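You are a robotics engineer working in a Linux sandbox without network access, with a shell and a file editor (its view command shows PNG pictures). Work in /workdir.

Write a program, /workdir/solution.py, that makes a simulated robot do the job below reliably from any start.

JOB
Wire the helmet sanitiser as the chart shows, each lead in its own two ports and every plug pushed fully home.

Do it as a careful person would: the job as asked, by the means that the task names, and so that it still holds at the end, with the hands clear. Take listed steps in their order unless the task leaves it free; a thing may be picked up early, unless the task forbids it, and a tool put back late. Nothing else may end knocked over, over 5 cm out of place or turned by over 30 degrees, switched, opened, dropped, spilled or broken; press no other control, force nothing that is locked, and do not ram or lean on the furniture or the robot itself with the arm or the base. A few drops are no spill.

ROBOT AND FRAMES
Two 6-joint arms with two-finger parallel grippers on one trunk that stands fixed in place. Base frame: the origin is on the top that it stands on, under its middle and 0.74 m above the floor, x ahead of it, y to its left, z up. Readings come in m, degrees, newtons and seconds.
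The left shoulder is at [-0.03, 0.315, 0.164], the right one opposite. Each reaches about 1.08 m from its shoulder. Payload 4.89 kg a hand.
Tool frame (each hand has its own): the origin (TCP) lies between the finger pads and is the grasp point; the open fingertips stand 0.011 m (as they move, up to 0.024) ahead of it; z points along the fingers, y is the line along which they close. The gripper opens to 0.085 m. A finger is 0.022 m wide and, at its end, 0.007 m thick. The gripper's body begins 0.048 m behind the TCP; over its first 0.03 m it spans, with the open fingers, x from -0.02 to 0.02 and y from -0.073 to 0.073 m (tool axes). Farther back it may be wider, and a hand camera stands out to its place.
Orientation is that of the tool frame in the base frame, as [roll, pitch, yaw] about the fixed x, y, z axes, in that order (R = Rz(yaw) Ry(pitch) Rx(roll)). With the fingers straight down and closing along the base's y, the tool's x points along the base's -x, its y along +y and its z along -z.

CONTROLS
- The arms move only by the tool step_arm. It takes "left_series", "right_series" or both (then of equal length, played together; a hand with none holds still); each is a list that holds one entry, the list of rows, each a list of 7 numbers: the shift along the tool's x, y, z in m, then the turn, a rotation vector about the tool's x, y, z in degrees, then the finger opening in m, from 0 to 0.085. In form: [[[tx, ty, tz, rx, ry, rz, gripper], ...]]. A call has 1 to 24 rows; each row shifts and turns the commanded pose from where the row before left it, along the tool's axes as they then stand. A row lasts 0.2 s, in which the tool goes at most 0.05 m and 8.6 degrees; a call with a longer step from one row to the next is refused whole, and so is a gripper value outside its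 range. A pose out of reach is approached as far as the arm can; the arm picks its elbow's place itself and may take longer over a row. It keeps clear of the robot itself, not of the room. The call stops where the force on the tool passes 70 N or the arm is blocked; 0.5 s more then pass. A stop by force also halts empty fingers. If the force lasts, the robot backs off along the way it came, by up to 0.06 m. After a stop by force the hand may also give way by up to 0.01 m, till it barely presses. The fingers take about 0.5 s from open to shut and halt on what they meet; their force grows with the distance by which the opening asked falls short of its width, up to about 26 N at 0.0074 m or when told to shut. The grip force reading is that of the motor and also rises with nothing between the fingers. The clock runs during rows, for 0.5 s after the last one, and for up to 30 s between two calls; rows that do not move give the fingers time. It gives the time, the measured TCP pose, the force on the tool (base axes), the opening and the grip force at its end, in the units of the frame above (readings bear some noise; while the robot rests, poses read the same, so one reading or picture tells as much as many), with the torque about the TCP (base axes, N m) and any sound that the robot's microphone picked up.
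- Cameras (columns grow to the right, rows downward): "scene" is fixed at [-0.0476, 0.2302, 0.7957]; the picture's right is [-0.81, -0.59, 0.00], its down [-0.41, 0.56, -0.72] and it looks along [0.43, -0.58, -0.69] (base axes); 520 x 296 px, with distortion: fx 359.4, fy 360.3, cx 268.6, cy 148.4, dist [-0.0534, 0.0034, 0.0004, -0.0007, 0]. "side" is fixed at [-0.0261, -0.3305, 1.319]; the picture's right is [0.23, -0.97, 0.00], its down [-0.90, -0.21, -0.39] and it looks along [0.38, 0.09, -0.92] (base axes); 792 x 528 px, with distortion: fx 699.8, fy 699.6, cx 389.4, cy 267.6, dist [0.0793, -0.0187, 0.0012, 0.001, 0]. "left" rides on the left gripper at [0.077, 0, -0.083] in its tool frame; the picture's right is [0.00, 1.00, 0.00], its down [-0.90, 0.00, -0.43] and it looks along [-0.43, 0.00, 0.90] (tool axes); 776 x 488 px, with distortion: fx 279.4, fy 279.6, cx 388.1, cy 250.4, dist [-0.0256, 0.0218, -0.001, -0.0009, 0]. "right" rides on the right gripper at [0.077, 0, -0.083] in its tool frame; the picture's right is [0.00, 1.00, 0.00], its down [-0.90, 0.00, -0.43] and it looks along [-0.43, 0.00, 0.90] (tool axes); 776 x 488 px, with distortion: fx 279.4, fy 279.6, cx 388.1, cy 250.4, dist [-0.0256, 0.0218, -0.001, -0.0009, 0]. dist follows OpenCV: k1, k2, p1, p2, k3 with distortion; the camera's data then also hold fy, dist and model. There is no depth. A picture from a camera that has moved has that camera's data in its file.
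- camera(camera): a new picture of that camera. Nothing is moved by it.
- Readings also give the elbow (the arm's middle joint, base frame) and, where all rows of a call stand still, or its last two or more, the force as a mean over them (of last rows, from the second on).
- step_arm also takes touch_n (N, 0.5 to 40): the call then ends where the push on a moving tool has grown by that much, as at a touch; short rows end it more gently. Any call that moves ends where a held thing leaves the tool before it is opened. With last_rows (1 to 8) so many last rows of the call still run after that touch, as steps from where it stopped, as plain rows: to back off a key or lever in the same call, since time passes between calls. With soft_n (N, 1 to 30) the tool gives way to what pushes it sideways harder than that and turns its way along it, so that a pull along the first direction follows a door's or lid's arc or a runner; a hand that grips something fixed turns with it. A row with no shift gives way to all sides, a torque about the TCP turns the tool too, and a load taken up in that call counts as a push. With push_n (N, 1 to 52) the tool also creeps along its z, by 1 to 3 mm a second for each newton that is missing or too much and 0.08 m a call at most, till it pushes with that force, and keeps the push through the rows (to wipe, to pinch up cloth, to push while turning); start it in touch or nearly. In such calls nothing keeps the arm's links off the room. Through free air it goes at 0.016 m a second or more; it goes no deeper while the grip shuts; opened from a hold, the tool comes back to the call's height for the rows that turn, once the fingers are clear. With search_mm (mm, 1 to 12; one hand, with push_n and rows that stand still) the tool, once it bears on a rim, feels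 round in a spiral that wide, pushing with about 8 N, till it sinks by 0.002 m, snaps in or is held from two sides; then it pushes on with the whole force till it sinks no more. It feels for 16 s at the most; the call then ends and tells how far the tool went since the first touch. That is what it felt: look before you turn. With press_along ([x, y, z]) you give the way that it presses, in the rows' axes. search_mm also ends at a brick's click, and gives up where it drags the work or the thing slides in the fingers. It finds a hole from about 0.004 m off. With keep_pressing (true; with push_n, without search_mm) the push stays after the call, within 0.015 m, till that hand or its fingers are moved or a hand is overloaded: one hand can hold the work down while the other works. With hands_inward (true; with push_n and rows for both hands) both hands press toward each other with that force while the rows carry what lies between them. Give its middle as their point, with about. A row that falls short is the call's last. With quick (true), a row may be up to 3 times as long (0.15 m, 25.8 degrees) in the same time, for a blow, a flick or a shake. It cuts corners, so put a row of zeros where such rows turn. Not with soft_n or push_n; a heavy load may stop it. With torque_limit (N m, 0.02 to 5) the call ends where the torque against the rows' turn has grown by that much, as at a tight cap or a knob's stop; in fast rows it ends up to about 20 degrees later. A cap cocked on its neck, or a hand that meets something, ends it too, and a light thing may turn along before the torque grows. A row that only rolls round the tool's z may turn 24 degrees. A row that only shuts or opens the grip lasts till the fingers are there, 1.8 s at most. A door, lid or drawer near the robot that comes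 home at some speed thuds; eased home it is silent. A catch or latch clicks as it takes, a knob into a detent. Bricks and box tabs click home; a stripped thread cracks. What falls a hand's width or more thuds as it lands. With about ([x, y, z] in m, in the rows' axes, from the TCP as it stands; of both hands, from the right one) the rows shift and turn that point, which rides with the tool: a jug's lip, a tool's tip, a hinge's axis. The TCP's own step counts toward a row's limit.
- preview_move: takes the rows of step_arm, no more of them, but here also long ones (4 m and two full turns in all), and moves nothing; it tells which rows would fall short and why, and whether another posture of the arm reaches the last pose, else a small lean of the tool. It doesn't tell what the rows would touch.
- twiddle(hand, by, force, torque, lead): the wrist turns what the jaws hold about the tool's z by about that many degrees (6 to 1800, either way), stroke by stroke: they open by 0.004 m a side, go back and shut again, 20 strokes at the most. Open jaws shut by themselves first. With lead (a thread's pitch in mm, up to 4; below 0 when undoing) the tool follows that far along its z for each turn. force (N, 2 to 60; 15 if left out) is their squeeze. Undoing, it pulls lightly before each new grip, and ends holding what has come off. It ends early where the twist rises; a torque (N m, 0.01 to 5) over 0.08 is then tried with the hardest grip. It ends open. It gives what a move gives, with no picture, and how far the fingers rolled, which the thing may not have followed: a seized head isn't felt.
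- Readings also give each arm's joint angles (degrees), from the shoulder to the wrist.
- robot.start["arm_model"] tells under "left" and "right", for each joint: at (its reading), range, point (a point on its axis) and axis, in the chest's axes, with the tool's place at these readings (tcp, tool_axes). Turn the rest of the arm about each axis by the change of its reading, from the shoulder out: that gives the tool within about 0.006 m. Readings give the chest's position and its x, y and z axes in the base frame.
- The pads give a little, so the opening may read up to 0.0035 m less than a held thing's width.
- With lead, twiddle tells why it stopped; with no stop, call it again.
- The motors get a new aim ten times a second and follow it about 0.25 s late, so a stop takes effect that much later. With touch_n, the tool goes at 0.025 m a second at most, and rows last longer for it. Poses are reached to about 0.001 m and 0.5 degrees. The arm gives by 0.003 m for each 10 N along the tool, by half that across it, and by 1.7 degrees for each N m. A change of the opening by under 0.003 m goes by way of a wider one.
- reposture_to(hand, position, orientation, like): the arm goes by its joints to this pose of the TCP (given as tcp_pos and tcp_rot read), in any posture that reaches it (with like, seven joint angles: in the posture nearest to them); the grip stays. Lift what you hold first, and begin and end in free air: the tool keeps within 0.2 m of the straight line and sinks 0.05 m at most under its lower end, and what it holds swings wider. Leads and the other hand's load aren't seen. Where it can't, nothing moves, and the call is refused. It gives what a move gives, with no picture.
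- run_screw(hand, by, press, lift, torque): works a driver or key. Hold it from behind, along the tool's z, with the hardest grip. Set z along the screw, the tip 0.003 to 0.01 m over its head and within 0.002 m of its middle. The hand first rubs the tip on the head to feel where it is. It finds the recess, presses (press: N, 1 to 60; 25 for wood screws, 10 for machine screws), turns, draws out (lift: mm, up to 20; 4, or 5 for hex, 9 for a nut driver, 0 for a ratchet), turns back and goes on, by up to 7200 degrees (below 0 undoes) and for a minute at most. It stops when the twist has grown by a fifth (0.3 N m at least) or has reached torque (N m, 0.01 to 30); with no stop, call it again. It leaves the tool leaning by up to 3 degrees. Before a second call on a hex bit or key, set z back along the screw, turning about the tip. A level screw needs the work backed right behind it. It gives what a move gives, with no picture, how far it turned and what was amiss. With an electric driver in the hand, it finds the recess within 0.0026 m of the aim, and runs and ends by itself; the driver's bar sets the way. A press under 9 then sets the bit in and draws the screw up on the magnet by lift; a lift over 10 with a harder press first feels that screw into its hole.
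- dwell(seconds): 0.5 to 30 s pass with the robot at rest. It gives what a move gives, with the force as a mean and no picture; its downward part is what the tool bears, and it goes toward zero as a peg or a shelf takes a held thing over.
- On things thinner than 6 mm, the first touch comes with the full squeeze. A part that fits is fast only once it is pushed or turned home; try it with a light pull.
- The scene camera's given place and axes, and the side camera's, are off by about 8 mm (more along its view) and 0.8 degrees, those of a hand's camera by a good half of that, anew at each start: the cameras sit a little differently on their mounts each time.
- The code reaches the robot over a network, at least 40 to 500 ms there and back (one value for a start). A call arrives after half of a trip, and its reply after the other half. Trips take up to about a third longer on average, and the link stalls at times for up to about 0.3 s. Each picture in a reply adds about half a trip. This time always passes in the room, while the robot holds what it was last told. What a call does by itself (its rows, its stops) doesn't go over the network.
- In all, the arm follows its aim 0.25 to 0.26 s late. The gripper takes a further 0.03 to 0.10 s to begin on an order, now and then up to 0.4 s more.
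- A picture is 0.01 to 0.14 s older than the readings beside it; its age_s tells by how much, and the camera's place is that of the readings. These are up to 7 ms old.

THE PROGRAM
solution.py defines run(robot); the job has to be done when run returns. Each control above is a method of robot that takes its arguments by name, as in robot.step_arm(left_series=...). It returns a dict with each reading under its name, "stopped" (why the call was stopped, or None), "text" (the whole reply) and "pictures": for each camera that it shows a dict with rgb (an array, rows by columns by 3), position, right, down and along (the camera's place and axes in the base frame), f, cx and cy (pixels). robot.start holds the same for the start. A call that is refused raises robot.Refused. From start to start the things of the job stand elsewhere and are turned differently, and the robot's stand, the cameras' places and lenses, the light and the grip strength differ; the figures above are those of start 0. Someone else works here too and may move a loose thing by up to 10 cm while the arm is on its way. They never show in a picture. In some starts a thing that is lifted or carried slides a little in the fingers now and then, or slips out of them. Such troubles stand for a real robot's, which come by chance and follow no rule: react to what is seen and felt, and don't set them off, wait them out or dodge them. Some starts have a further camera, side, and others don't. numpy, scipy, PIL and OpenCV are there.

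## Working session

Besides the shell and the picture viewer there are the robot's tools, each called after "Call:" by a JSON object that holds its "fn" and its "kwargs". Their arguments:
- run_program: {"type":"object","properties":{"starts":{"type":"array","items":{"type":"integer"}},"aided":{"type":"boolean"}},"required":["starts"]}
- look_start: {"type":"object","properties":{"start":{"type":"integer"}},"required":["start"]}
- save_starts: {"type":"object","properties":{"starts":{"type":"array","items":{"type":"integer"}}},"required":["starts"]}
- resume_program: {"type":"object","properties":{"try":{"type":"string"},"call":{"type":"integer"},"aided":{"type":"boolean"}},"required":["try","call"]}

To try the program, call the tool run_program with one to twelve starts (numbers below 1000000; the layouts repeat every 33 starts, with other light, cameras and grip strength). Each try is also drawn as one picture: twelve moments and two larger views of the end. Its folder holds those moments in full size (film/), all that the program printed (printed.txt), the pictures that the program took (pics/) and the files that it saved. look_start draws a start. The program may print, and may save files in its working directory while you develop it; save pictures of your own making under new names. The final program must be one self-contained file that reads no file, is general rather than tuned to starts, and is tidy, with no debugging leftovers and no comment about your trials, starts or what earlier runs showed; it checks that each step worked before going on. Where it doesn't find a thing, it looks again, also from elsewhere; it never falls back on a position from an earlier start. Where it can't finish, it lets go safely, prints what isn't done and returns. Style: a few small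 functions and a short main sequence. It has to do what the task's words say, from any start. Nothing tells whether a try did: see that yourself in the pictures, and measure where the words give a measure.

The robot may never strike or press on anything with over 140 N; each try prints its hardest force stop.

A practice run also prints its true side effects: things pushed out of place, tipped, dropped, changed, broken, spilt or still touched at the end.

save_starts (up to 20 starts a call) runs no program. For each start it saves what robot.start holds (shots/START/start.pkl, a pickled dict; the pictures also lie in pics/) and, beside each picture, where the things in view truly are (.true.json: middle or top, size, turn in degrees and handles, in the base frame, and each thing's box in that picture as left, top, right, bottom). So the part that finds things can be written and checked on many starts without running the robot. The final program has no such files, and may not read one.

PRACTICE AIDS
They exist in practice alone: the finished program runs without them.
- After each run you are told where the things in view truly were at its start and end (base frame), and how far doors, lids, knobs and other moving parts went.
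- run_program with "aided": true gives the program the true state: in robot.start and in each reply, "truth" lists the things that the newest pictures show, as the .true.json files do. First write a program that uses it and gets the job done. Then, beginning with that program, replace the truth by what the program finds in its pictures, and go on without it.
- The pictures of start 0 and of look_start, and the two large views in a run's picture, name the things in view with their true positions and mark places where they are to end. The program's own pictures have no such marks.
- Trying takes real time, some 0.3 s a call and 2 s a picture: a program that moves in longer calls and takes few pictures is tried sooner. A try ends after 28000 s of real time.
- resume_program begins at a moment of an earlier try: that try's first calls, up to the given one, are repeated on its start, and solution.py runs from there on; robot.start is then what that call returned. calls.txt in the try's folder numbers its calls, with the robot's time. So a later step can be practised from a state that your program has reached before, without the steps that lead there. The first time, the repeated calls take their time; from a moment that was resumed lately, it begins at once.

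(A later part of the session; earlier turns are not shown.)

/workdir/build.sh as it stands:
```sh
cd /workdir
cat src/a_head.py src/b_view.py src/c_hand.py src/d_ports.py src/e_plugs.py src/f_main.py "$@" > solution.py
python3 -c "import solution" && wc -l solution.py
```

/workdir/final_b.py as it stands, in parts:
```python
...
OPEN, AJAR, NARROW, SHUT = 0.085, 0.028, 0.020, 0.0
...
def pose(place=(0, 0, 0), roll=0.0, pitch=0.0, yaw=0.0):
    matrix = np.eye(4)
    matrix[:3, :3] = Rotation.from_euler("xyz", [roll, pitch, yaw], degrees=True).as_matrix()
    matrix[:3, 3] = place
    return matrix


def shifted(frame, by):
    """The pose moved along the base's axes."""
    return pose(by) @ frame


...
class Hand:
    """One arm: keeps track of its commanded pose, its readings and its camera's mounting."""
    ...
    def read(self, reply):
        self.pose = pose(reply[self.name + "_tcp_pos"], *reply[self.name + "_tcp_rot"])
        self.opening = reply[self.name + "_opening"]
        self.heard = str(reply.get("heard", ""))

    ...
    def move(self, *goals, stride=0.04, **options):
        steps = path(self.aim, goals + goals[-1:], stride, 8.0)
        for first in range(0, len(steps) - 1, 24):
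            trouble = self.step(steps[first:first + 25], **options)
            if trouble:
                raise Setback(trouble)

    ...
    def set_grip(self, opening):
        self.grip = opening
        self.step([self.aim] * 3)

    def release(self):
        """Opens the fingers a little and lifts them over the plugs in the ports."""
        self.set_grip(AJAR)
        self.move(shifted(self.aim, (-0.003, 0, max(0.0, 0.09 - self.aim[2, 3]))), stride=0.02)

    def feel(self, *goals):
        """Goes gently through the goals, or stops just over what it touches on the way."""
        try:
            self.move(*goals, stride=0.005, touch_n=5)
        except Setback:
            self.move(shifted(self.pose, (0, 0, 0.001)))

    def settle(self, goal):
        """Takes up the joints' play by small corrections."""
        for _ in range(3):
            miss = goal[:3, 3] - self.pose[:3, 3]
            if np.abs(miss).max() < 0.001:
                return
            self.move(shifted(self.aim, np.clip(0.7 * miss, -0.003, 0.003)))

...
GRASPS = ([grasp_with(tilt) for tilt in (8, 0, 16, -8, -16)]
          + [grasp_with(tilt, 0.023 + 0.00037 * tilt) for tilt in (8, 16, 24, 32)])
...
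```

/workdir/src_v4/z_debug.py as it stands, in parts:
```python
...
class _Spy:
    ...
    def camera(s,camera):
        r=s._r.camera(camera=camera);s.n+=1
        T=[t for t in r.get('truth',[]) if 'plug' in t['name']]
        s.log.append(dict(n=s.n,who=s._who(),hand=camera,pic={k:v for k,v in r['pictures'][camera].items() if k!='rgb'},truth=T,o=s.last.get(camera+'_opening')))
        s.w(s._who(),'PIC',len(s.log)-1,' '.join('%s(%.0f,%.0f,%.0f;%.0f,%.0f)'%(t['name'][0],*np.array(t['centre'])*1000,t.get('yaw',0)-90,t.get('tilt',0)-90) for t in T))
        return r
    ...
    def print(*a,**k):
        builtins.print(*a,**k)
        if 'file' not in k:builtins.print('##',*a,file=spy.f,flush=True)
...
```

Call:
{"fn": "run_program", "kwargs": {"starts": [733298,221788,196753,747134,213213,966800,414731,323423,23654,390916]}}

```text
start 733298: the program ran to its end; ended at 265 s after 228 calls; force stops 0; side effects: none; picture: runs/025_start733298/film.png
truly, at the start (base frame, m): red lead middle [0.237, -0.111, 0.003]; red plug middle [0.411, 0.083, 0.007], turned 81.0 degrees; red plug middle [0.323, -0.369, 0.007], turned 75.0 degrees; yellow lead middle [0.255, -0.128, 0.003]; yellow plug middle [0.352, 0.041, 0.007], turned 92.0 degrees; yellow plug middle [0.354, -0.29, 0.007], turned 91.0 degrees; blue lead middle [0.308, -0.121, 0.003]; blue plug middle [0.389, -0.029, 0.007], turned 84.0 degrees; blue plug middle [0.368, -0.228, 0.007], turned 84.0 degrees; wiring chart middle [0.647, -0.147, 0.303], turned -90.0 degrees; polisher leaflet middle [0.641, 0.35, 0.303], turned -90.0 degrees
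truly, at the end (base frame, m): red lead middle [0.287, -0.156, 0.012]; red plug middle [0.425, 0.01, 0.04], turned 90.0 degrees; red plug middle [0.425, -0.365, 0.04], turned 90.0 degrees; yellow lead middle [0.312, 0.007, 0.018]; yellow plug middle [0.425, 0.135, 0.04], turned 90.0 degrees; yellow plug middle [0.425, -0.1, 0.04], turned 91.0 degrees; blue lead middle [0.35, -0.135, 0.027]; blue plug middle [0.425, -0.045, 0.04], turned 90.0 degrees; blue plug middle [0.425, -0.225, 0.04], turned 90.0 degrees; wiring chart middle [0.647, -0.147, 0.303], turned -90.0 degrees

start 221788: the program ran to its end; ended at 358 s after 249 calls; force stops 0; side effects: none; picture: runs/025_start221788/film.png
truly, at the start (base frame, m): red lead middle [0.234, -0.266, 0.003]; red plug middle [0.324, -0.02, 0.007], turned 98.0 degrees; red plug middle [0.391, -0.475, 0.007], turned 98.0 degrees; yellow lead middle [0.272, -0.264, 0.003]; yellow plug middle [0.342, -0.086, 0.007], turned 102.0 degrees; yellow plug middle [0.401, -0.41, 0.007], turned 95.0 degrees; blue lead middle [0.287, -0.248, 0.003]; blue plug middle [0.352, -0.146, 0.007], turned 91.0 degrees; blue plug middle [0.363, -0.346, 0.007], turned 92.0 degrees; polisher leaflet middle [0.641, 0.2, 0.303], turned -90.0 degrees; wiring chart middle [0.643, -0.276, 0.303], turned -92.0 degrees; worn pad middle [0.355, 0.102, 0.021], turned -90.0 degrees; pad board middle [0.355, 0.102, 0.004], turned -90.0 degrees; spindle thumb nut middle [0.38, 0.25, 0.109], turned -90.0 degrees; clamp flange middle [0.38, 0.25, 0.097], turned -90.0 degrees; new pad middle [0.38, 0.25, 0.081], turned -90.0 degrees
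truly, at the end (base frame, m): red lead middle [0.283, -0.314, 0.013]; red plug middle [0.425, -0.14, 0.04], turned 90.0 degrees; red plug middle [0.425, -0.515, 0.04], turned 90.0 degrees; yellow lead middle [0.307, -0.138, 0.017]; yellow plug middle [0.425, -0.015, 0.04], turned 90.0 degrees; yellow plug middle [0.425, -0.25, 0.04], turned 90.0 degrees; blue lead middle [0.35, -0.286, 0.027]; blue plug middle [0.425, -0.195, 0.039], turned 90.0 degrees; blue plug middle [0.425, -0.375, 0.04], turned 91.0 degrees; spindle thumb nut middle [0.38, 0.25, 0.109], turned -90.0 degrees; clamp flange middle [0.38, 0.25, 0.097], turned -90.0 degrees; new pad middle [0.38, 0.25, 0.081], turned -90.0 degrees; spindle polisher middle [0.38, 0.25, 0.058], turned -90.0 degrees; polisher leaflet middle [0.641, 0.2, 0.303], turned -90.0 degrees; wiring chart middle [0.643, -0.276, 0.303], turned -92.0 degrees; worn pad middle [0.355, 0.102, 0.021], turned -90.0 degrees

start 196753: the program ran to its end; ended at 347 s after 230 calls; force stops 0; side effects: none; picture: runs/025_start196753/film.png
truly, at the start (base frame, m): red lead middle [0.208, -0.131, 0.003]; red plug middle [0.347, 0.091, 0.007], turned 86.0 degrees; red plug middle [0.319, -0.368, 0.007], turned 86.0 degrees; yellow lead middle [0.229, -0.14, 0.003]; yellow plug middle [0.32, 0.028, 0.007], turned 92.0 degrees; yellow plug middle [0.332, -0.301, 0.007], turned 92.0 degrees; blue lead middle [0.238, -0.155, 0.003]; blue plug middle [0.317, -0.062, 0.007], turned 85.0 degrees; blue plug middle [0.3, -0.261, 0.007], turned 85.0 degrees; wiring chart middle [0.601, -0.16, 0.303], turned -90.0 degrees; polisher leaflet middle [0.591, 0.3, 0.303], turned -90.0 degrees; worn pad middle [0.305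, 0.202, 0.021], turned -90.0 degrees; pad board middle [0.305, 0.202, 0.004], turned -90.0 degrees; spindle thumb nut middle [0.33, 0.35, 0.109], turned -90.0 degrees
truly, at the end (base frame, m): red lead middle [0.233, -0.212, 0.013]; red plug middle [0.375, -0.04, 0.04], turned 89.0 degrees; red plug middle [0.375, -0.415, 0.04], turned 90.0 degrees; yellow lead middle [0.258, -0.04, 0.017]; yellow plug middle [0.375, 0.085, 0.04], turned 90.0 degrees; yellow plug middle [0.375, -0.15, 0.04], turned 90.0 degrees; blue lead middle [0.3, -0.185, 0.028]; blue plug middle [0.375, -0.095, 0.04], turned 90.0 degrees; blue plug middle [0.375, -0.275, 0.04], turned 90.0 degrees; wiring chart middle [0.601, -0.16, 0.303], turned -90.0 degrees; worn pad middle [0.305, 0.202, 0.021], turned -90.0 degrees; pad board middle [0.305, 0.202, 0.004], turned -90.0 degrees

start 747134: the program ran to its end; ended at 396 s after 244 calls; force stops 0; side effects: none; picture: runs/025_start747134/film.png
truly, at the start (base frame, m): red lead middle [0.144, -0.11, 0.003]; red plug middle [0.263, 0.122, 0.007], turned 93.0 degrees; red plug middle [0.277, -0.338, 0.007], turned 89.0 degrees; yellow lead middle [0.136, -0.143, 0.003]; yellow plug middle [0.225, 0.035, 0.007], turned 103.0 degrees; yellow plug middle [0.248, -0.292, 0.007], turned 98.0 degrees; blue lead middle [0.165, -0.105, 0.003]; blue plug middle [0.264, -0.033, 0.007], turned 71.0 degrees; blue plug middle [0.201, -0.223, 0.007], turned 71.0 degrees; wiring chart middle [0.543, -0.104, 0.303], turned -89.0 degrees; polisher leaflet middle [0.541, 0.35, 0.303], turned -90.0 degrees; worn pad middle [0.255, 0.252, 0.021], turned -90.0 degrees
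truly, at the end (base frame, m): red lead middle [0.199, -0.143, 0.012]; red plug middle [0.325, 0.01, 0.04], turned 89.0 degrees; red plug middle [0.325, -0.365, 0.04], turned 90.0 degrees; yellow lead middle [0.209, 0.003, 0.017]; yellow plug middle [0.324, 0.136, 0.04], turned 89.0 degrees; yellow plug middle [0.325, -0.099, 0.04], turned 89.0 degrees; blue lead middle [0.25, -0.134, 0.027]; blue plug middle [0.325, -0.045, 0.04], turned 90.0 degrees; blue plug middle [0.325, -0.225, 0.04], turned 90.0 degrees; wiring chart middle [0.543, -0.104, 0.303], turned -89.0 degrees

start 213213: the program ran to its end; ended at 314 s after 251 calls; force stops 0; side effects: none; picture: runs/025_start213213/film.png
truly, at the start (base frame, m): red lead middle [0.251, -0.245, 0.003]; red plug middle [0.372, -0.013, 0.007], turned 91.0 degrees; red plug middle [0.38, -0.473, 0.007], turned 91.0 degrees; yellow lead middle [0.298, -0.233, 0.003]; yellow plug middle [0.376, -0.066, 0.007], turned 90.0 degrees; yellow plug middle [0.41, -0.393, 0.007], turned 93.0 degrees; blue lead middle [0.297, -0.204, 0.005]; blue plug middle [0.373, -0.109, 0.007], turned 86.0 degrees; blue plug middle [0.364, -0.305, 0.007], turned 89.0 degrees; wiring chart middle [0.642, -0.202, 0.303], turned -91.0 degrees; polisher leaflet middle [0.641, 0.25, 0.303], turned -90.0 degrees; worn pad middle [0.355, 0.152, 0.021], turned -90.0 degrees; spindle thumb nut middle [0.38, 0.3, 0.109], turned -90.0 degrees; pad board middle [0.355, 0.152, 0.004], turned -90.0 degrees; clamp flange middle [0.38, 0.3, 0.097], turned -90.0 degrees; new pad middle [0.38, 0.3, 0.081], turned -90.0 degrees
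truly, at the end (base frame, m): red lead middle [0.284, -0.256, 0.012]; red plug middle [0.425, -0.09, 0.04], turned 89.0 degrees; red plug middle [0.425, -0.465, 0.04], turned 90.0 degrees; yellow lead middle [0.31, -0.089, 0.019]; yellow plug middle [0.425, 0.035, 0.04], turned 89.0 degrees; yellow plug middle [0.425, -0.2, 0.04], turned 89.0 degrees; blue lead middle [0.35, -0.235, 0.028]; blue plug middle [0.425, -0.145, 0.04], turned 90.0 degrees; blue plug middle [0.425, -0.325, 0.04], turned 90.0 degrees; spindle thumb nut middle [0.38, 0.3, 0.109], turned -90.0 degrees; clamp flange middle [0.38, 0.3, 0.097], turned -90.0 degrees; new pad middle [0.38, 0.3, 0.081], turned -90.0 degrees; spindle polisher middle [0.38, 0.3, 0.058], turned -90.0 degrees; polisher leaflet middle [0.641, 0.25, 0.303], turned -90.0 degrees; wiring chart middle [0.642, -0.202, 0.303], turned -91.0 degrees; worn pad middle [0.355, 0.152, 0.021], turned -90.0 degrees

start 966800: the program ran to its end; ended at 296 s after 244 calls; force stops 0; side effects: none; picture: runs/025_start966800/film.png
truly, at the start (base frame, m): red lead middle [0.128, -0.091, 0.003]; red plug middle [0.275, 0.125, 0.007], turned 84.0 degrees; red plug middle [0.23, -0.332, 0.007], turned 84.0 degrees; yellow lead middle [0.186, -0.116, 0.003]; yellow plug middle [0.252, 0.063, 0.007], turned 100.0 degrees; yellow plug middle [0.311, -0.261, 0.007], turned 100.0 degrees; blue lead middle [0.21, -0.125, 0.003]; blue plug middle [0.267, -0.017, 0.007], turned 98.0 degrees; blue plug middle [0.293, -0.215, 0.007], turned 98.0 degrees; wiring chart middle [0.541, -0.162, 0.303], turned -91.0 degrees; polisher leaflet middle [0.541, 0.35, 0.303], turned -90.0 degrees; worn pad middle [0.255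, 0.252, 0.021], turned -90.0 degrees; pad board middle [0.255, 0.252, 0.004], turned -90.0 degrees
truly, at the end (base frame, m): red lead middle [0.184, -0.166, 0.013]; red plug middle [0.325, 0.01, 0.04], turned 90.0 degrees; red plug middle [0.325, -0.365, 0.04], turned 91.0 degrees; yellow lead middle [0.208, 0.011, 0.017]; yellow plug middle [0.325, 0.135, 0.04], turned 90.0 degrees; yellow plug middle [0.325, -0.1, 0.04], turned 91.0 degrees; blue lead middle [0.25, -0.135, 0.028]; blue plug middle [0.325, -0.045, 0.04], turned 90.0 degrees; blue plug middle [0.325, -0.225, 0.04], turned 91.0 degrees; wiring chart middle [0.541, -0.162, 0.303], turned -91.0 degrees

start 414731: the program ran to its end; ended at 330 s after 243 calls; force stops 0; side effects: none; picture: runs/025_start414731/film.png
truly, at the start (base frame, m): red lead middle [0.165, -0.111, 0.003]; red plug middle [0.268, 0.13, 0.007], turned 95.0 degrees; red plug middle [0.31, -0.328, 0.007], turned 95.0 degrees; yellow lead middle [0.236, -0.109, 0.003]; yellow plug middle [0.364, 0.034, 0.007], turned 79.0 degrees; yellow plug middle [0.301, -0.29, 0.007], turned 79.0 degrees; blue lead middle [0.196, -0.019, 0.003]; blue plug middle [0.279, 0.071, 0.007], turned 83.0 degrees; blue plug middle [0.254, -0.127, 0.007], turned 83.0 degrees; wiring chart middle [0.591, -0.194, 0.303], turned -89.0 degrees; polisher leaflet middle [0.591, 0.35, 0.303], turned -90.0 degrees
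truly, at the end (base frame, m): red lead middle [0.233, -0.164, 0.012]; red plug middle [0.375, 0.01, 0.039], turned 90.0 degrees; red plug middle [0.375, -0.365, 0.04], turned 90.0 degrees; yellow lead middle [0.257, 0.011, 0.017]; yellow plug middle [0.375, 0.135, 0.04], turned 90.0 degrees; yellow plug middle [0.375, -0.1, 0.04], turned 90.0 degrees; blue lead middle [0.299, -0.135, 0.028]; blue plug middle [0.375, -0.045, 0.04], turned 90.0 degrees; blue plug middle [0.375, -0.225, 0.04], turned 90.0 degrees; wiring chart middle [0.591, -0.194, 0.303], turned -89.0 degrees

start 323423: the program ran to its end; ended at 393 s after 265 calls; force stops 0; side effects: none; picture: runs/025_start323423/film.png
truly, at the start (base frame, m): red lead middle [0.097, -0.067, 0.003]; red plug middle [0.259, 0.138, 0.007], turned 80.0 degrees; red plug middle [0.182, -0.315, 0.007], turned 80.0 degrees; yellow lead middle [0.162, -0.11, 0.003]; yellow plug middle [0.266, 0.051, 0.007], turned 88.0 degrees; yellow plug middle [0.253, -0.279, 0.007], turned 88.0 degrees; blue lead middle [0.185, -0.093, 0.003]; blue plug middle [0.275, -0.009, 0.007], turned 78.0 degrees; blue plug middle [0.235, -0.205, 0.007], turned 78.0 degrees; wiring chart middle [0.541, -0.12, 0.303], turned -90.0 degrees; polisher leaflet middle [0.541, 0.35, 0.303], turned -90.0 degrees
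truly, at the end (base frame, m): red lead middle [0.177, -0.168, 0.013]; red plug middle [0.325, 0.01, 0.04], turned 90.0 degrees; red plug middle [0.325, -0.365, 0.04], turned 90.0 degrees; yellow lead middle [0.207, 0.015, 0.017]; yellow plug middle [0.325, 0.135, 0.04], turned 90.0 degrees; yellow plug middle [0.325, -0.1, 0.04], turned 90.0 degrees; blue lead middle [0.25, -0.135, 0.029]; blue plug middle [0.325, -0.045, 0.04], turned 90.0 degrees; blue plug middle [0.325, -0.225, 0.04], turned 90.0 degrees; wiring chart middle [0.541, -0.12, 0.303], turned -90.0 degrees

start 23654: the program ran to its end; ended at 292 s after 239 calls; force stops 0; side effects: none; picture: runs/025_start23654/film.png
truly, at the start (base frame, m): red lead middle [0.162, -0.112, 0.003]; red plug middle [0.311, 0.104, 0.007], turned 86.0 degrees; red plug middle [0.267, -0.355, 0.007], turned 85.0 degrees; yellow lead middle [0.21, -0.039, 0.004]; yellow plug middle [0.255, 0.151, 0.007], turned 110.0 degrees; yellow plug middle [0.352, -0.164, 0.007], turned 108.0 degrees; blue lead middle [0.227, -0.114, 0.003]; blue plug middle [0.305, -0.021, 0.007], turned 85.0 degrees; blue plug middle [0.29, -0.22, 0.007], turned 84.0 degrees; wiring chart middle [0.591, -0.12, 0.303], turned -90.0 degrees; polisher leaflet middle [0.591, 0.35, 0.303], turned -90.0 degrees; worn pad middle [0.305, 0.252, 0.021], turned -90.0 degrees; pad board middle [0.305, 0.252, 0.004], turned -90.0 degrees
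truly, at the end (base frame, m): red lead middle [0.233, -0.165, 0.013]; red plug middle [0.375, 0.01, 0.04], turned 90.0 degrees; red plug middle [0.375, -0.365, 0.04], turned 90.0 degrees; yellow lead middle [0.257, 0.011, 0.017]; yellow plug middle [0.375, 0.135, 0.04], turned 90.0 degrees; yellow plug middle [0.375, -0.1, 0.04], turned 91.0 degrees; blue lead middle [0.3, -0.135, 0.028]; blue plug middle [0.375, -0.045, 0.04], turned 90.0 degrees; blue plug middle [0.375, -0.225, 0.04], turned 90.0 degrees; wiring chart middle [0.591, -0.12, 0.303], turned -90.0 degrees

start 390916: the program ran to its end; ended at 254 s after 227 calls; force stops 0; side effects: none; picture: runs/025_start390916/film.png
truly, at the start (base frame, m): red lead middle [0.259, -0.19, 0.003]; red plug middle [0.409, 0.028, 0.007], turned 84.0 degrees; red plug middle [0.361, -0.43, 0.007], turned 84.0 degrees; yellow lead middle [0.249, -0.099, 0.003]; yellow plug middle [0.295, 0.089, 0.007], turned 111.0 degrees; yellow plug middle [0.393, -0.225, 0.007], turned 109.0 degrees; blue lead middle [0.284, -0.17, 0.004]; blue plug middle [0.371, -0.084, 0.007], turned 79.0 degrees; blue plug middle [0.336, -0.281, 0.007], turned 80.0 degrees; wiring chart middle [0.648, -0.203, 0.303], turned -91.0 degrees; worn pad middle [0.355, 0.202, 0.021], turned -90.0 degrees; pad board middle [0.355, 0.202, 0.004], turned -90.0 degrees; polisher leaflet middle [0.641, 0.3, 0.303], turned -90.0 degrees
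truly, at the end (base frame, m): red lead middle [0.283, -0.215, 0.013]; red plug middle [0.425, -0.04, 0.04], turned 90.0 degrees; red plug middle [0.425, -0.415, 0.04], turned 90.0 degrees; yellow lead middle [0.309, -0.04, 0.016]; yellow plug middle [0.425, 0.085, 0.04], turned 90.0 degrees; yellow plug middle [0.425, -0.15, 0.04], turned 90.0 degrees; blue lead middle [0.349, -0.185, 0.03]; blue plug middle [0.425, -0.095, 0.04], turned 90.0 degrees; blue plug middle [0.425, -0.275, 0.04], turned 90.0 degrees; wiring chart middle [0.648, -0.203, 0.303], turned -91.0 degrees; worn pad middle [0.355, 0.202, 0.021], turned -90.0 degrees; pad board middle [0.355, 0.202, 0.004], turned -90.0 degrees
```

```bash
cd /workdir && cat > src/y_exp.py <<'EOF'

def run(robot):
    np.set_printoptions(precision=1,suppress=True)
    H=Hand.__new__(Hand);H.robot=robot;H.name='left';H.grip=AJAR
    H.read(robot.start);H.aim=H.pose
    def tr():
        r=robot.camera(camera='left')
        t=min([t for t in r['truth'] if 'plug' in t['name']],key=lambda t:abs(t['centre'][1]-H.pose[1,3]))
        return t['centre'],t.get('tilt'),t.get('yaw')
    for y in (0.1355,-0.0995):
        g=pose((0.34,y,0.04))@GRASPS[0]
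        H.move(shifted(g,(0,0,0.06)));H.feel(g);H.settle(g);print('before',tr())
        H.set_grip(SHUT);a=H.pose[:3,3]*1000;print('gripped',a,tr())
        with suppress(Setback):H.move(shifted(H.aim,(0.018,0,0)),stride=0.001,touch_n=20)
        print('moved',H.pose[:3,3]*1000-a,tr());H.release();print('after',tr())
EOF
sh build.sh src/y_exp.py
```

```text
912 solution.py
```

Call:
{"fn": "resume_program", "kwargs": {"try": "025_start747134", "call": 244, "aided": true}}

```text
start 747134: the program ran to its end; ended at 432 s after 22 calls; force stops 0; side effects: none; picture: runs/026_start747134/film.png
truly, at the start (base frame, m): red lead middle [0.144, -0.11, 0.003]; red plug middle [0.263, 0.122, 0.007], turned 93.0 degrees; red plug middle [0.277, -0.338, 0.007], turned 89.0 degrees; yellow lead middle [0.136, -0.143, 0.003]; yellow plug middle [0.225, 0.035, 0.007], turned 103.0 degrees; yellow plug middle [0.248, -0.292, 0.007], turned 98.0 degrees; blue lead middle [0.165, -0.105, 0.003]; blue plug middle [0.264, -0.033, 0.007], turned 71.0 degrees; blue plug middle [0.201, -0.223, 0.007], turned 71.0 degrees; wiring chart middle [0.543, -0.104, 0.303], turned -89.0 degrees; polisher leaflet middle [0.541, 0.35, 0.303], turned -90.0 degrees; worn pad middle [0.255, 0.252, 0.021], turned -90.0 degrees
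truly, at the end (base frame, m): red lead middle [0.19, -0.158, 0.012]; red plug middle [0.325, 0.01, 0.04], turned 89.0 degrees; red plug middle [0.325, -0.365, 0.04], turned 90.0 degrees; yellow lead middle [0.209, 0.008, 0.017]; yellow plug middle [0.325, 0.135, 0.04], turned 90.0 degrees; yellow plug middle [0.325, -0.1, 0.04], turned 90.0 degrees; blue lead middle [0.25, -0.134, 0.027]; blue plug middle [0.325, -0.045, 0.04], turned 90.0 degrees; blue plug middle [0.325, -0.225, 0.04], turned 90.0 degrees; wiring chart middle [0.543, -0.104, 0.303], turned -89.0 degrees; worn pad middle [0.255, 0.252, 0.021], turned -90.0 degrees; pad board middle [0.255, 0.252, 0.004], turned -90.0 degrees; liner drier leaflet middle [0.151, -0.182, -0.222], turned -94.0 degrees
before ([0.324, 0.136, 0.04], 89, 89.0)
gripped [318.2 135.5  59.8] ([0.324, 0.135, 0.04], 89, 89.0)
moved [ 0.3 -0.1  0.2] ([0.325, 0.135, 0.04], 89, 90.0)
after ([0.325, 0.135, 0.04], 89, 90.0)
before ([0.325, -0.1, 0.04], 90, 89.0)
gripped [318.7 -99.7  60.2] ([0.325, -0.1, 0.04], 90, 90.0)
moved [0.3 0.  0.1] ([0.325, -0.1, 0.04], 90, 90.0)
after ([0.325, -0.1, 0.04], 90, 90.0)
```

```bash
cd /workdir && sh build.sh && cmp solution.py final_b.py && echo restored
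```

```text
897 solution.py
restored
```

Call:
{"fn": "run_program", "kwargs": {"starts": [448990,179806,157888,330001,363030,396003,429015,462004,495010,528011]}}

```text
start 448990: the program ran to its end; ended at 365 s after 234 calls; force stops 0; side effects: none; picture: runs/027_start448990/film.png
truly, at the start (base frame, m): red lead middle [0.264, -0.133, 0.003]; red plug middle [0.389, 0.097, 0.007], turned 90.0 degrees; red plug middle [0.388, -0.363, 0.007], turned 90.0 degrees; yellow lead middle [0.255, -0.07, 0.004]; yellow plug middle [0.404, 0.055, 0.007], turned 71.0 degrees; yellow plug middle [0.291, -0.255, 0.007], turned 69.0 degrees; blue lead middle [0.315, -0.191, 0.003]; blue plug middle [0.361, -0.077, 0.007], turned 104.0 degrees; blue plug middle [0.407, -0.272, 0.007], turned 104.0 degrees; wiring chart middle [0.641, -0.12, 0.303], turned -90.0 degrees; polisher leaflet middle [0.641, 0.35, 0.303], turned -90.0 degrees; worn pad middle [0.355, 0.252, 0.021], turned -90.0 degrees; pad board middle [0.355, 0.252, 0.004], turned -90.0 degrees
truly, at the end (base frame, m): red lead middle [0.284, -0.163, 0.013]; red plug middle [0.425, 0.011, 0.04], turned 89.0 degrees; red plug middle [0.425, -0.365, 0.04], turned 90.0 degrees; yellow lead middle [0.307, 0.014, 0.018]; yellow plug middle [0.425, 0.136, 0.04], turned 89.0 degrees; yellow plug middle [0.425, -0.1, 0.04], turned 90.0 degrees; blue lead middle [0.349, -0.134, 0.029]; blue plug middle [0.425, -0.045, 0.04], turned 90.0 degrees; blue plug middle [0.425, -0.225, 0.04], turned 90.0 degrees; wiring chart middle [0.641, -0.12, 0.303], turned -90.0 degrees

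start 179806: the program ran to its end; ended at 327 s after 248 calls; force stops 0; side effects: none; picture: runs/027_start179806/film.png
truly, at the start (base frame, m): red lead middle [0.17, -0.144, 0.003]; red plug middle [0.289, 0.089, 0.007], turned 91.0 degrees; red plug middle [0.3, -0.371, 0.007], turned 91.0 degrees; yellow lead middle [0.232, -0.1, 0.004]; yellow plug middle [0.355, 0.045, 0.007], turned 80.0 degrees; yellow plug middle [0.292, -0.28, 0.007], turned 81.0 degrees; blue lead middle [0.236, -0.097, 0.004]; blue plug middle [0.329, -0.017, 0.007], turned 78.0 degrees; blue plug middle [0.285, -0.207, 0.007], turned 79.0 degrees; wiring chart middle [0.591, -0.12, 0.303], turned -90.0 degrees; polisher leaflet middle [0.591, 0.35, 0.303], turned -90.0 degrees
truly, at the end (base frame, m): red lead middle [0.236, -0.159, 0.011]; red plug middle [0.375, 0.01, 0.04], turned 89.0 degrees; red plug middle [0.375, -0.365, 0.04], turned 90.0 degrees; yellow lead middle [0.295, -0.031, 0.026]; yellow plug middle [0.375, 0.135, 0.04], turned 90.0 degrees; yellow plug middle [0.375, -0.1, 0.04], turned 90.0 degrees; blue lead middle [0.301, -0.129, 0.023]; blue plug middle [0.374, -0.045, 0.039], turned 90.0 degrees; blue plug middle [0.375, -0.225, 0.04], turned 90.0 degrees; wiring chart middle [0.591, -0.12, 0.303], turned -90.0 degrees

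start 157888: the program ran to its end; ended at 381 s after 230 calls; force stops 0; side effects: none; picture: runs/027_start157888/film.png
truly, at the start (base frame, m): red lead middle [0.226, -0.193, 0.003]; red plug middle [0.357, 0.035, 0.007], turned 90.0 degrees; red plug middle [0.347, -0.424, 0.007], turned 88.0 degrees; yellow lead middle [0.207, -0.193, 0.004]; yellow plug middle [0.286, -0.019, 0.007], turned 102.0 degrees; yellow plug middle [0.337, -0.343, 0.007], turned 91.0 degrees; blue lead middle [0.224, -0.226, 0.005]; blue plug middle [0.262, -0.109, 0.007], turned 108.0 degrees; blue plug middle [0.321, -0.298, 0.007], turned 109.0 degrees; wiring chart middle [0.592, -0.18, 0.303], turned -89.0 degrees; polisher leaflet middle [0.591, 0.3, 0.303], turned -90.0 degrees; worn pad middle [0.305, 0.202, 0.021], turned -90.0 degrees; pad board middle [0.305, 0.202, 0.004], turned -90.0 degrees; spindle thumb nut middle [0.33, 0.35, 0.109], turned -90.0 degrees; clamp flange middle [0.33, 0.35, 0.097], turned -90.0 degrees
truly, at the end (base frame, m): red lead middle [0.24, -0.21, 0.013]; red plug middle [0.375, -0.04, 0.04], turned 90.0 degrees; red plug middle [0.375, -0.415, 0.04], turned 90.0 degrees; yellow lead middle [0.261, -0.044, 0.017]; yellow plug middle [0.375, 0.085, 0.04], turned 90.0 degrees; yellow plug middle [0.375, -0.15, 0.04], turned 90.0 degrees; blue lead middle [0.3, -0.184, 0.027]; blue plug middle [0.375, -0.095, 0.04], turned 90.0 degrees; blue plug middle [0.375, -0.275, 0.04], turned 90.0 degrees; wiring chart middle [0.592, -0.18, 0.303], turned -89.0 degrees; worn pad middle [0.305, 0.202, 0.021], turned -90.0 degrees; pad board middle [0.305, 0.202, 0.004], turned -90.0 degrees

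start 330001: the program ran to its end; ended at 336 s after 266 calls; force stops 0; side effects: none; picture: runs/027_start330001/film.png
truly, at the start (base frame, m): red lead middle [0.144, -0.103, 0.003]; red plug middle [0.275, 0.124, 0.007], turned 88.0 degrees; red plug middle [0.263, -0.336, 0.007], turned 88.0 degrees; yellow lead middle [0.234, -0.113, 0.005]; yellow plug middle [0.313, 0.076, 0.007], turned 96.0 degrees; yellow plug middle [0.345, -0.252, 0.007], turned 96.0 degrees; blue lead middle [0.196, -0.045, 0.004]; blue plug middle [0.245, 0.068, 0.007], turned 102.0 degrees; blue plug middle [0.286, -0.128, 0.007], turned 102.0 degrees; wiring chart middle [0.59, -0.125, 0.303], turned -89.0 degrees; polisher leaflet middle [0.591, 0.35, 0.303], turned -90.0 degrees
truly, at the end (base frame, m): red lead middle [0.234, -0.163, 0.013]; red plug middle [0.375, 0.01, 0.04], turned 89.0 degrees; red plug middle [0.375, -0.365, 0.04], turned 90.0 degrees; yellow lead middle [0.258, -0.005, 0.02]; yellow plug middle [0.375, 0.135, 0.04], turned 90.0 degrees; yellow plug middle [0.375, -0.1, 0.04], turned 90.0 degrees; blue lead middle [0.3, -0.134, 0.029]; blue plug middle [0.375, -0.045, 0.04], turned 90.0 degrees; blue plug middle [0.375, -0.225, 0.04], turned 90.0 degrees; wiring chart middle [0.59, -0.125, 0.303], turned -89.0 degrees

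start 363030: the program ran to its end; ended at 279 s after 246 calls; force stops 0; side effects: none; picture: runs/027_start363030/film.png
truly, at the start (base frame, m): red lead middle [0.18, -0.118, 0.003]; red plug middle [0.276, 0.126, 0.007], turned 97.0 degrees; red plug middle [0.332, -0.331, 0.007], turned 97.0 degrees; yellow lead middle [0.255, -0.136, 0.003]; yellow plug middle [0.325, 0.043, 0.007], turned 101.0 degrees; yellow plug middle [0.379, -0.282, 0.007], turned 97.0 degrees; blue lead middle [0.247, -0.12, 0.005]; blue plug middle [0.305, -0.014, 0.007], turned 95.0 degrees; blue plug middle [0.33, -0.212, 0.007], turned 95.0 degrees; wiring chart middle [0.591, -0.132, 0.303], turned -91.0 degrees; polisher leaflet middle [0.591, 0.35, 0.303], turned -90.0 degrees
truly, at the end (base frame, m): red lead middle [0.232, -0.163, 0.013]; red plug middle [0.375, 0.01, 0.04], turned 90.0 degrees; red plug middle [0.375, -0.365, 0.04], turned 90.0 degrees; yellow lead middle [0.257, 0.013, 0.017]; yellow plug middle [0.375, 0.135, 0.04], turned 90.0 degrees; yellow plug middle [0.375, -0.1, 0.04], turned 90.0 degrees; blue lead middle [0.3, -0.135, 0.028]; blue plug middle [0.375, -0.045, 0.04], turned 90.0 degrees; blue plug middle [0.375, -0.225, 0.04], turned 90.0 degrees; wiring chart middle [0.591, -0.132, 0.303], turned -91.0 degrees

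start 396003: the program ran to its end; ended at 306 s after 253 calls; force stops 0; side effects: none; picture: runs/027_start396003/film.png
truly, at the start (base frame, m): red lead middle [0.248, -0.25, 0.003]; red plug middle [0.357, -0.012, 0.007], turned 94.0 degrees; red plug middle [0.388, -0.471, 0.007], turned 94.0 degrees; yellow lead middle [0.263, -0.231, 0.003]; yellow plug middle [0.376, -0.076, 0.007], turned 85.0 degrees; yellow plug middle [0.344, -0.405, 0.007], turned 85.0 degrees; blue lead middle [0.322, -0.275, 0.003]; blue plug middle [0.384, -0.17, 0.007], turned 95.0 degrees; blue plug middle [0.401, -0.369, 0.007], turned 95.0 degrees; wiring chart middle [0.652, -0.215, 0.303], turned -90.0 degrees; polisher leaflet middle [0.641, 0.25, 0.303], turned -90.0 degrees; worn pad middle [0.355, 0.152, 0.021], turned -90.0 degrees; pad board middle [0.355, 0.152, 0.004], turned -90.0 degrees; spindle thumb nut middle [0.38, 0.3, 0.109], turned -90.0 degrees; clamp flange middle [0.38, 0.3, 0.097], turned -90.0 degrees
truly, at the end (base frame, m): red lead middle [0.282, -0.259, 0.012]; red plug middle [0.425, -0.09, 0.04], turned 89.0 degrees; red plug middle [0.425, -0.465, 0.04], turned 90.0 degrees; yellow lead middle [0.31, -0.089, 0.017]; yellow plug middle [0.424, 0.035, 0.039], turned 90.0 degrees; yellow plug middle [0.425, -0.2, 0.04], turned 90.0 degrees; blue lead middle [0.35, -0.235, 0.028]; blue plug middle [0.425, -0.145, 0.04], turned 90.0 degrees; blue plug middle [0.425, -0.325, 0.04], turned 90.0 degrees; spindle thumb nut middle [0.38, 0.3, 0.109], turned -90.0 degrees; clamp flange middle [0.38, 0.3, 0.097], turned -90.0 degrees; new pad middle [0.38, 0.3, 0.081], turned -90.0 degrees; spindle polisher middle [0.38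, 0.3, 0.058], turned -90.0 degrees; polisher leaflet middle [0.641, 0.25, 0.303], turned -90.0 degrees; worn pad middle [0.355, 0.152, 0.021], turned -90.0 degrees; pad board middle [0.355, 0.152, 0.004], turned -90.0 degrees

start 429015: the program ran to its end; ended at 346 s after 256 calls; force stops 0; side effects: none; picture: runs/027_start429015/film.png
truly, at the start (base frame, m): red lead middle [0.232, -0.306, 0.003]; red plug middle [0.345, -0.07, 0.007], turned 93.0 degrees; red plug middle [0.369, -0.529, 0.007], turned 93.0 degrees; yellow lead middle [0.284, -0.296, 0.003]; yellow plug middle [0.371, -0.125, 0.007], turned 95.0 degrees; yellow plug middle [0.397, -0.454, 0.007], turned 90.0 degrees; blue lead middle [0.322, -0.321, 0.003]; blue plug middle [0.372, -0.204, 0.007], turned 106.0 degrees; blue plug middle [0.407, -0.404, 0.007], turned 105.0 degrees; wiring chart middle [0.648, -0.277, 0.303], turned -91.0 degrees; worn pad middle [0.355, 0.102, 0.021], turned -90.0 degrees; polisher leaflet middle [0.641, 0.2, 0.303], turned -90.0 degrees; pad board middle [0.355, 0.102, 0.004], turned -90.0 degrees; spindle thumb nut middle [0.38, 0.25, 0.109], turned -90.0 degrees; clamp flange middle [0.38, 0.25, 0.097], turned -90.0 degrees; new pad middle [0.38, 0.25, 0.081], turned -90.0 degrees
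truly, at the end (base frame, m): red lead middle [0.282, -0.312, 0.012]; red plug middle [0.425, -0.14, 0.04], turned 90.0 degrees; red plug middle [0.425, -0.515, 0.04], turned 91.0 degrees; yellow lead middle [0.311, -0.14, 0.018]; yellow plug middle [0.424, -0.015, 0.039], turned 90.0 degrees; yellow plug middle [0.425, -0.25, 0.04], turned 91.0 degrees; blue lead middle [0.35, -0.285, 0.028]; blue plug middle [0.425, -0.195, 0.041], turned 90.0 degrees; blue plug middle [0.425, -0.375, 0.04], turned 90.0 degrees; spindle thumb nut middle [0.38, 0.25, 0.109], turned -90.0 degrees; clamp flange middle [0.38, 0.25, 0.097], turned -90.0 degrees; new pad middle [0.38, 0.25, 0.081], turned -90.0 degrees; spindle polisher middle [0.38, 0.25, 0.058], turned -90.0 degrees; polisher leaflet middle [0.641, 0.2, 0.303], turned -90.0 degrees; worn pad middle [0.355, 0.102, 0.021], turned -90.0 degrees; wiring chart middle [0.648, -0.277, 0.303], turned -91.0 degrees

start 462004: the program ran to its end; ended at 373 s after 244 calls; force stops 0; side effects: none; picture: runs/027_start462004/film.png
truly, at the start (base frame, m): red lead middle [0.234, -0.199, 0.003]; red plug middle [0.338, 0.041, 0.007], turned 95.0 degrees; red plug middle [0.38, -0.417, 0.007], turned 95.0 degrees; yellow lead middle [0.298, -0.183, 0.003]; yellow plug middle [0.374, -0.007, 0.007], turned 97.0 degrees; yellow plug middle [0.415, -0.334, 0.007], turned 97.0 degrees; blue lead middle [0.324, -0.165, 0.003]; blue plug middle [0.378, -0.055, 0.007], turned 99.0 degrees; blue plug middle [0.41, -0.253, 0.007], turned 99.0 degrees; wiring chart middle [0.647, -0.153, 0.303], turned -91.0 degrees; worn pad middle [0.355, 0.202, 0.021], turned -90.0 degrees; pad board middle [0.355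, 0.202, 0.004], turned -90.0 degrees; polisher leaflet middle [0.641, 0.3, 0.303], turned -90.0 degrees
truly, at the end (base frame, m): red lead middle [0.286, -0.207, 0.012]; red plug middle [0.425, -0.04, 0.04], turned 90.0 degrees; red plug middle [0.425, -0.415, 0.04], turned 90.0 degrees; yellow lead middle [0.311, -0.043, 0.018]; yellow plug middle [0.425, 0.085, 0.04], turned 90.0 degrees; yellow plug middle [0.425, -0.15, 0.04], turned 90.0 degrees; blue lead middle [0.35, -0.185, 0.027]; blue plug middle [0.425, -0.095, 0.04], turned 90.0 degrees; blue plug middle [0.425, -0.275, 0.04], turned 90.0 degrees; wiring chart middle [0.647, -0.153, 0.303], turned -91.0 degrees; worn pad middle [0.355, 0.202, 0.021], turned -90.0 degrees; pad board middle [0.355, 0.202, 0.004], turned -90.0 degrees

start 495010: the program ran to its end; ended at 304 s after 238 calls; force stops 0; side effects: none; picture: runs/027_start495010/film.png
truly, at the start (base frame, m): red lead middle [0.211, -0.254, 0.003]; red plug middle [0.323, -0.023, 0.007], turned 94.0 degrees; red plug middle [0.349, -0.479, 0.007], turned 92.0 degrees; yellow lead middle [0.194, -0.214, 0.003]; yellow plug middle [0.31, -0.062, 0.007], turned 82.0 degrees; yellow plug middle [0.271, -0.39, 0.007], turned 81.0 degrees; blue lead middle [0.208, -0.2, 0.005]; blue plug middle [0.305, -0.129, 0.007], turned 68.0 degrees; blue plug middle [0.245, -0.319, 0.007], turned 69.0 degrees; wiring chart middle [0.603, -0.226, 0.303], turned -90.0 degrees; polisher leaflet middle [0.591, 0.25, 0.303], turned -90.0 degrees; worn pad middle [0.305, 0.152, 0.021], turned -90.0 degrees; pad board middle [0.305, 0.152, 0.004], turned -90.0 degrees; spindle thumb nut middle [0.33, 0.3, 0.109], turned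 -90.0 degrees; clamp flange middle [0.33, 0.3, 0.097], turned -90.0 degrees
truly, at the end (base frame, m): red lead middle [0.252, -0.238, 0.012]; red plug middle [0.375, -0.09, 0.04], turned 90.0 degrees; red plug middle [0.375, -0.465, 0.04], turned 90.0 degrees; yellow lead middle [0.26, -0.099, 0.019]; yellow plug middle [0.375, 0.035, 0.04], turned 90.0 degrees; yellow plug middle [0.375, -0.2, 0.04], turned 90.0 degrees; blue lead middle [0.299, -0.235, 0.028]; blue plug middle [0.375, -0.145, 0.04], turned 90.0 degrees; blue plug middle [0.375, -0.325, 0.04], turned 90.0 degrees; wiring chart middle [0.603, -0.226, 0.303], turned -90.0 degrees; worn pad middle [0.305, 0.152, 0.021], turned -90.0 degrees; pad board middle [0.305, 0.152, 0.004], turned -90.0 degrees

start 528011: the program ran to its end; ended at 303 s after 248 calls; force stops 0; side effects: none; picture: runs/027_start528011/film.png
truly, at the start (base frame, m): red lead middle [0.173, -0.115, 0.003]; red plug middle [0.316, 0.104, 0.007], turned 85.0 degrees; red plug middle [0.279, -0.354, 0.007], turned 85.0 degrees; yellow lead middle [0.243, -0.144, 0.004]; yellow plug middle [0.331, 0.025, 0.007], turned 93.0 degrees; yellow plug middle [0.351, -0.304, 0.007], turned 92.0 degrees; blue lead middle [0.239, -0.113, 0.004]; blue plug middle [0.326, -0.028, 0.007], turned 79.0 degrees; blue plug middle [0.292, -0.222, 0.007], turned 81.0 degrees; wiring chart middle [0.595, -0.134, 0.303], turned -91.0 degrees; polisher leaflet middle [0.591, 0.35, 0.303], turned -90.0 degrees
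truly, at the end (base frame, m): red lead middle [0.234, -0.164, 0.012]; red plug middle [0.375, 0.01, 0.04], turned 90.0 degrees; red plug middle [0.375, -0.365, 0.04], turned 90.0 degrees; yellow lead middle [0.296, -0.032, 0.027]; yellow plug middle [0.375, 0.135, 0.04], turned 90.0 degrees; yellow plug middle [0.375, -0.1, 0.04], turned 90.0 degrees; blue lead middle [0.301, -0.129, 0.027]; blue plug middle [0.375, -0.045, 0.04], turned 90.0 degrees; blue plug middle [0.375, -0.225, 0.04], turned 90.0 degrees; wiring chart middle [0.595, -0.134, 0.303], turned -91.0 degrees
```

```bash
cd /workdir && cp -r src src_v5 && sh build.sh src/z_debug.py
```

```text
979 solution.py
```

Call:
{"fn": "run_program", "kwargs": {"starts": [179806,396003,429015], "aided": true}}

```text
start 179806: the program ran to its end; ended at 343 s after 258 calls; force stops 0; side effects: none; picture: runs/028_start179806/film.png
truly, at the start (base frame, m): red lead middle [0.17, -0.144, 0.003]; red plug middle [0.289, 0.089, 0.007], turned 91.0 degrees; red plug middle [0.3, -0.371, 0.007], turned 91.0 degrees; yellow lead middle [0.232, -0.1, 0.004]; yellow plug middle [0.355, 0.045, 0.007], turned 80.0 degrees; yellow plug middle [0.292, -0.28, 0.007], turned 81.0 degrees; blue lead middle [0.236, -0.097, 0.004]; blue plug middle [0.329, -0.017, 0.007], turned 78.0 degrees; blue plug middle [0.285, -0.207, 0.007], turned 79.0 degrees; wiring chart middle [0.591, -0.12, 0.303], turned -90.0 degrees; polisher leaflet middle [0.591, 0.35, 0.303], turned -90.0 degrees
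truly, at the end (base frame, m): red lead middle [0.235, -0.16, 0.011]; red plug middle [0.375, 0.01, 0.04], turned 90.0 degrees; red plug middle [0.375, -0.365, 0.04], turned 90.0 degrees; yellow lead middle [0.295, -0.032, 0.027]; yellow plug middle [0.375, 0.135, 0.04], turned 90.0 degrees; yellow plug middle [0.375, -0.1, 0.04], turned 90.0 degrees; blue lead middle [0.301, -0.129, 0.025]; blue plug middle [0.375, -0.045, 0.04], turned 90.0 degrees; blue plug middle [0.375, -0.225, 0.04], turned 91.0 degrees; wiring chart middle [0.591, -0.12, 0.303], turned -90.0 degrees

start 396003: the program ran to its end; ended at 343 s after 285 calls; force stops 0; side effects: none; picture: runs/028_start396003/film.png
truly, at the start (base frame, m): red lead middle [0.248, -0.25, 0.003]; red plug middle [0.357, -0.012, 0.007], turned 94.0 degrees; red plug middle [0.388, -0.471, 0.007], turned 94.0 degrees; yellow lead middle [0.263, -0.231, 0.003]; yellow plug middle [0.376, -0.076, 0.007], turned 85.0 degrees; yellow plug middle [0.344, -0.405, 0.007], turned 85.0 degrees; blue lead middle [0.322, -0.275, 0.003]; blue plug middle [0.384, -0.17, 0.007], turned 95.0 degrees; blue plug middle [0.401, -0.369, 0.007], turned 95.0 degrees; wiring chart middle [0.652, -0.215, 0.303], turned -90.0 degrees; polisher leaflet middle [0.641, 0.25, 0.303], turned -90.0 degrees; worn pad middle [0.355, 0.152, 0.021], turned -90.0 degrees; pad board middle [0.355, 0.152, 0.004], turned -90.0 degrees; spindle thumb nut middle [0.38, 0.3, 0.109], turned -90.0 degrees; clamp flange middle [0.38, 0.3, 0.097], turned -90.0 degrees
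truly, at the end (base frame, m): red lead middle [0.281, -0.261, 0.012]; red plug middle [0.425, -0.09, 0.04], turned 90.0 degrees; red plug middle [0.425, -0.465, 0.04], turned 90.0 degrees; yellow lead middle [0.31, -0.089, 0.018]; yellow plug middle [0.425, 0.035, 0.04], turned 90.0 degrees; yellow plug middle [0.425, -0.2, 0.039], turned 90.0 degrees; blue lead middle [0.35, -0.234, 0.026]; blue plug middle [0.425, -0.145, 0.04], turned 89.0 degrees; blue plug middle [0.425, -0.325, 0.04], turned 90.0 degrees; spindle thumb nut middle [0.38, 0.3, 0.109], turned -90.0 degrees; clamp flange middle [0.38, 0.3, 0.097], turned -90.0 degrees; new pad middle [0.38, 0.3, 0.081], turned -90.0 degrees; spindle polisher middle [0.38, 0.3, 0.058], turned -90.0 degrees; polisher leaflet middle [0.641, 0.25, 0.303], turned -90.0 degrees; worn pad middle [0.355, 0.152, 0.021], turned -90.0 degrees; pad board middle [0.355, 0.152, 0.004], turned -90.0 degrees

start 429015: the program ran to its end; ended at 342 s after 253 calls; force stops 0; side effects: none; picture: runs/028_start429015/film.png
truly, at the start (base frame, m): red lead middle [0.232, -0.306, 0.003]; red plug middle [0.345, -0.07, 0.007], turned 93.0 degrees; red plug middle [0.369, -0.529, 0.007], turned 93.0 degrees; yellow lead middle [0.284, -0.296, 0.003]; yellow plug middle [0.371, -0.125, 0.007], turned 95.0 degrees; yellow plug middle [0.397, -0.454, 0.007], turned 90.0 degrees; blue lead middle [0.322, -0.321, 0.003]; blue plug middle [0.372, -0.204, 0.007], turned 106.0 degrees; blue plug middle [0.407, -0.404, 0.007], turned 105.0 degrees; wiring chart middle [0.648, -0.277, 0.303], turned -91.0 degrees; worn pad middle [0.355, 0.102, 0.021], turned -90.0 degrees; polisher leaflet middle [0.641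, 0.2, 0.303], turned -90.0 degrees; pad board middle [0.355, 0.102, 0.004], turned -90.0 degrees; spindle thumb nut middle [0.38, 0.25, 0.109], turned -90.0 degrees; clamp flange middle [0.38, 0.25, 0.097], turned -90.0 degrees; new pad middle [0.38, 0.25, 0.081], turned -90.0 degrees
truly, at the end (base frame, m): red lead middle [0.281, -0.311, 0.011]; red plug middle [0.425, -0.14, 0.04], turned 90.0 degrees; red plug middle [0.425, -0.515, 0.04], turned 90.0 degrees; yellow lead middle [0.311, -0.14, 0.019]; yellow plug middle [0.425, -0.015, 0.04], turned 90.0 degrees; yellow plug middle [0.425, -0.25, 0.04], turned 90.0 degrees; blue lead middle [0.35, -0.285, 0.028]; blue plug middle [0.425, -0.195, 0.04], turned 90.0 degrees; blue plug middle [0.425, -0.375, 0.04], turned 90.0 degrees; spindle thumb nut middle [0.38, 0.25, 0.109], turned -90.0 degrees; clamp flange middle [0.38, 0.25, 0.097], turned -90.0 degrees; new pad middle [0.38, 0.25, 0.081], turned -90.0 degrees; spindle polisher middle [0.38, 0.25, 0.058], turned -90.0 degrees; polisher leaflet middle [0.641, 0.2, 0.303], turned -90.0 degrees; worn pad middle [0.355, 0.102, 0.021], turned -90.0 degrees; wiring chart middle [0.648, -0.277, 0.303], turned -91.0 degrees
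```

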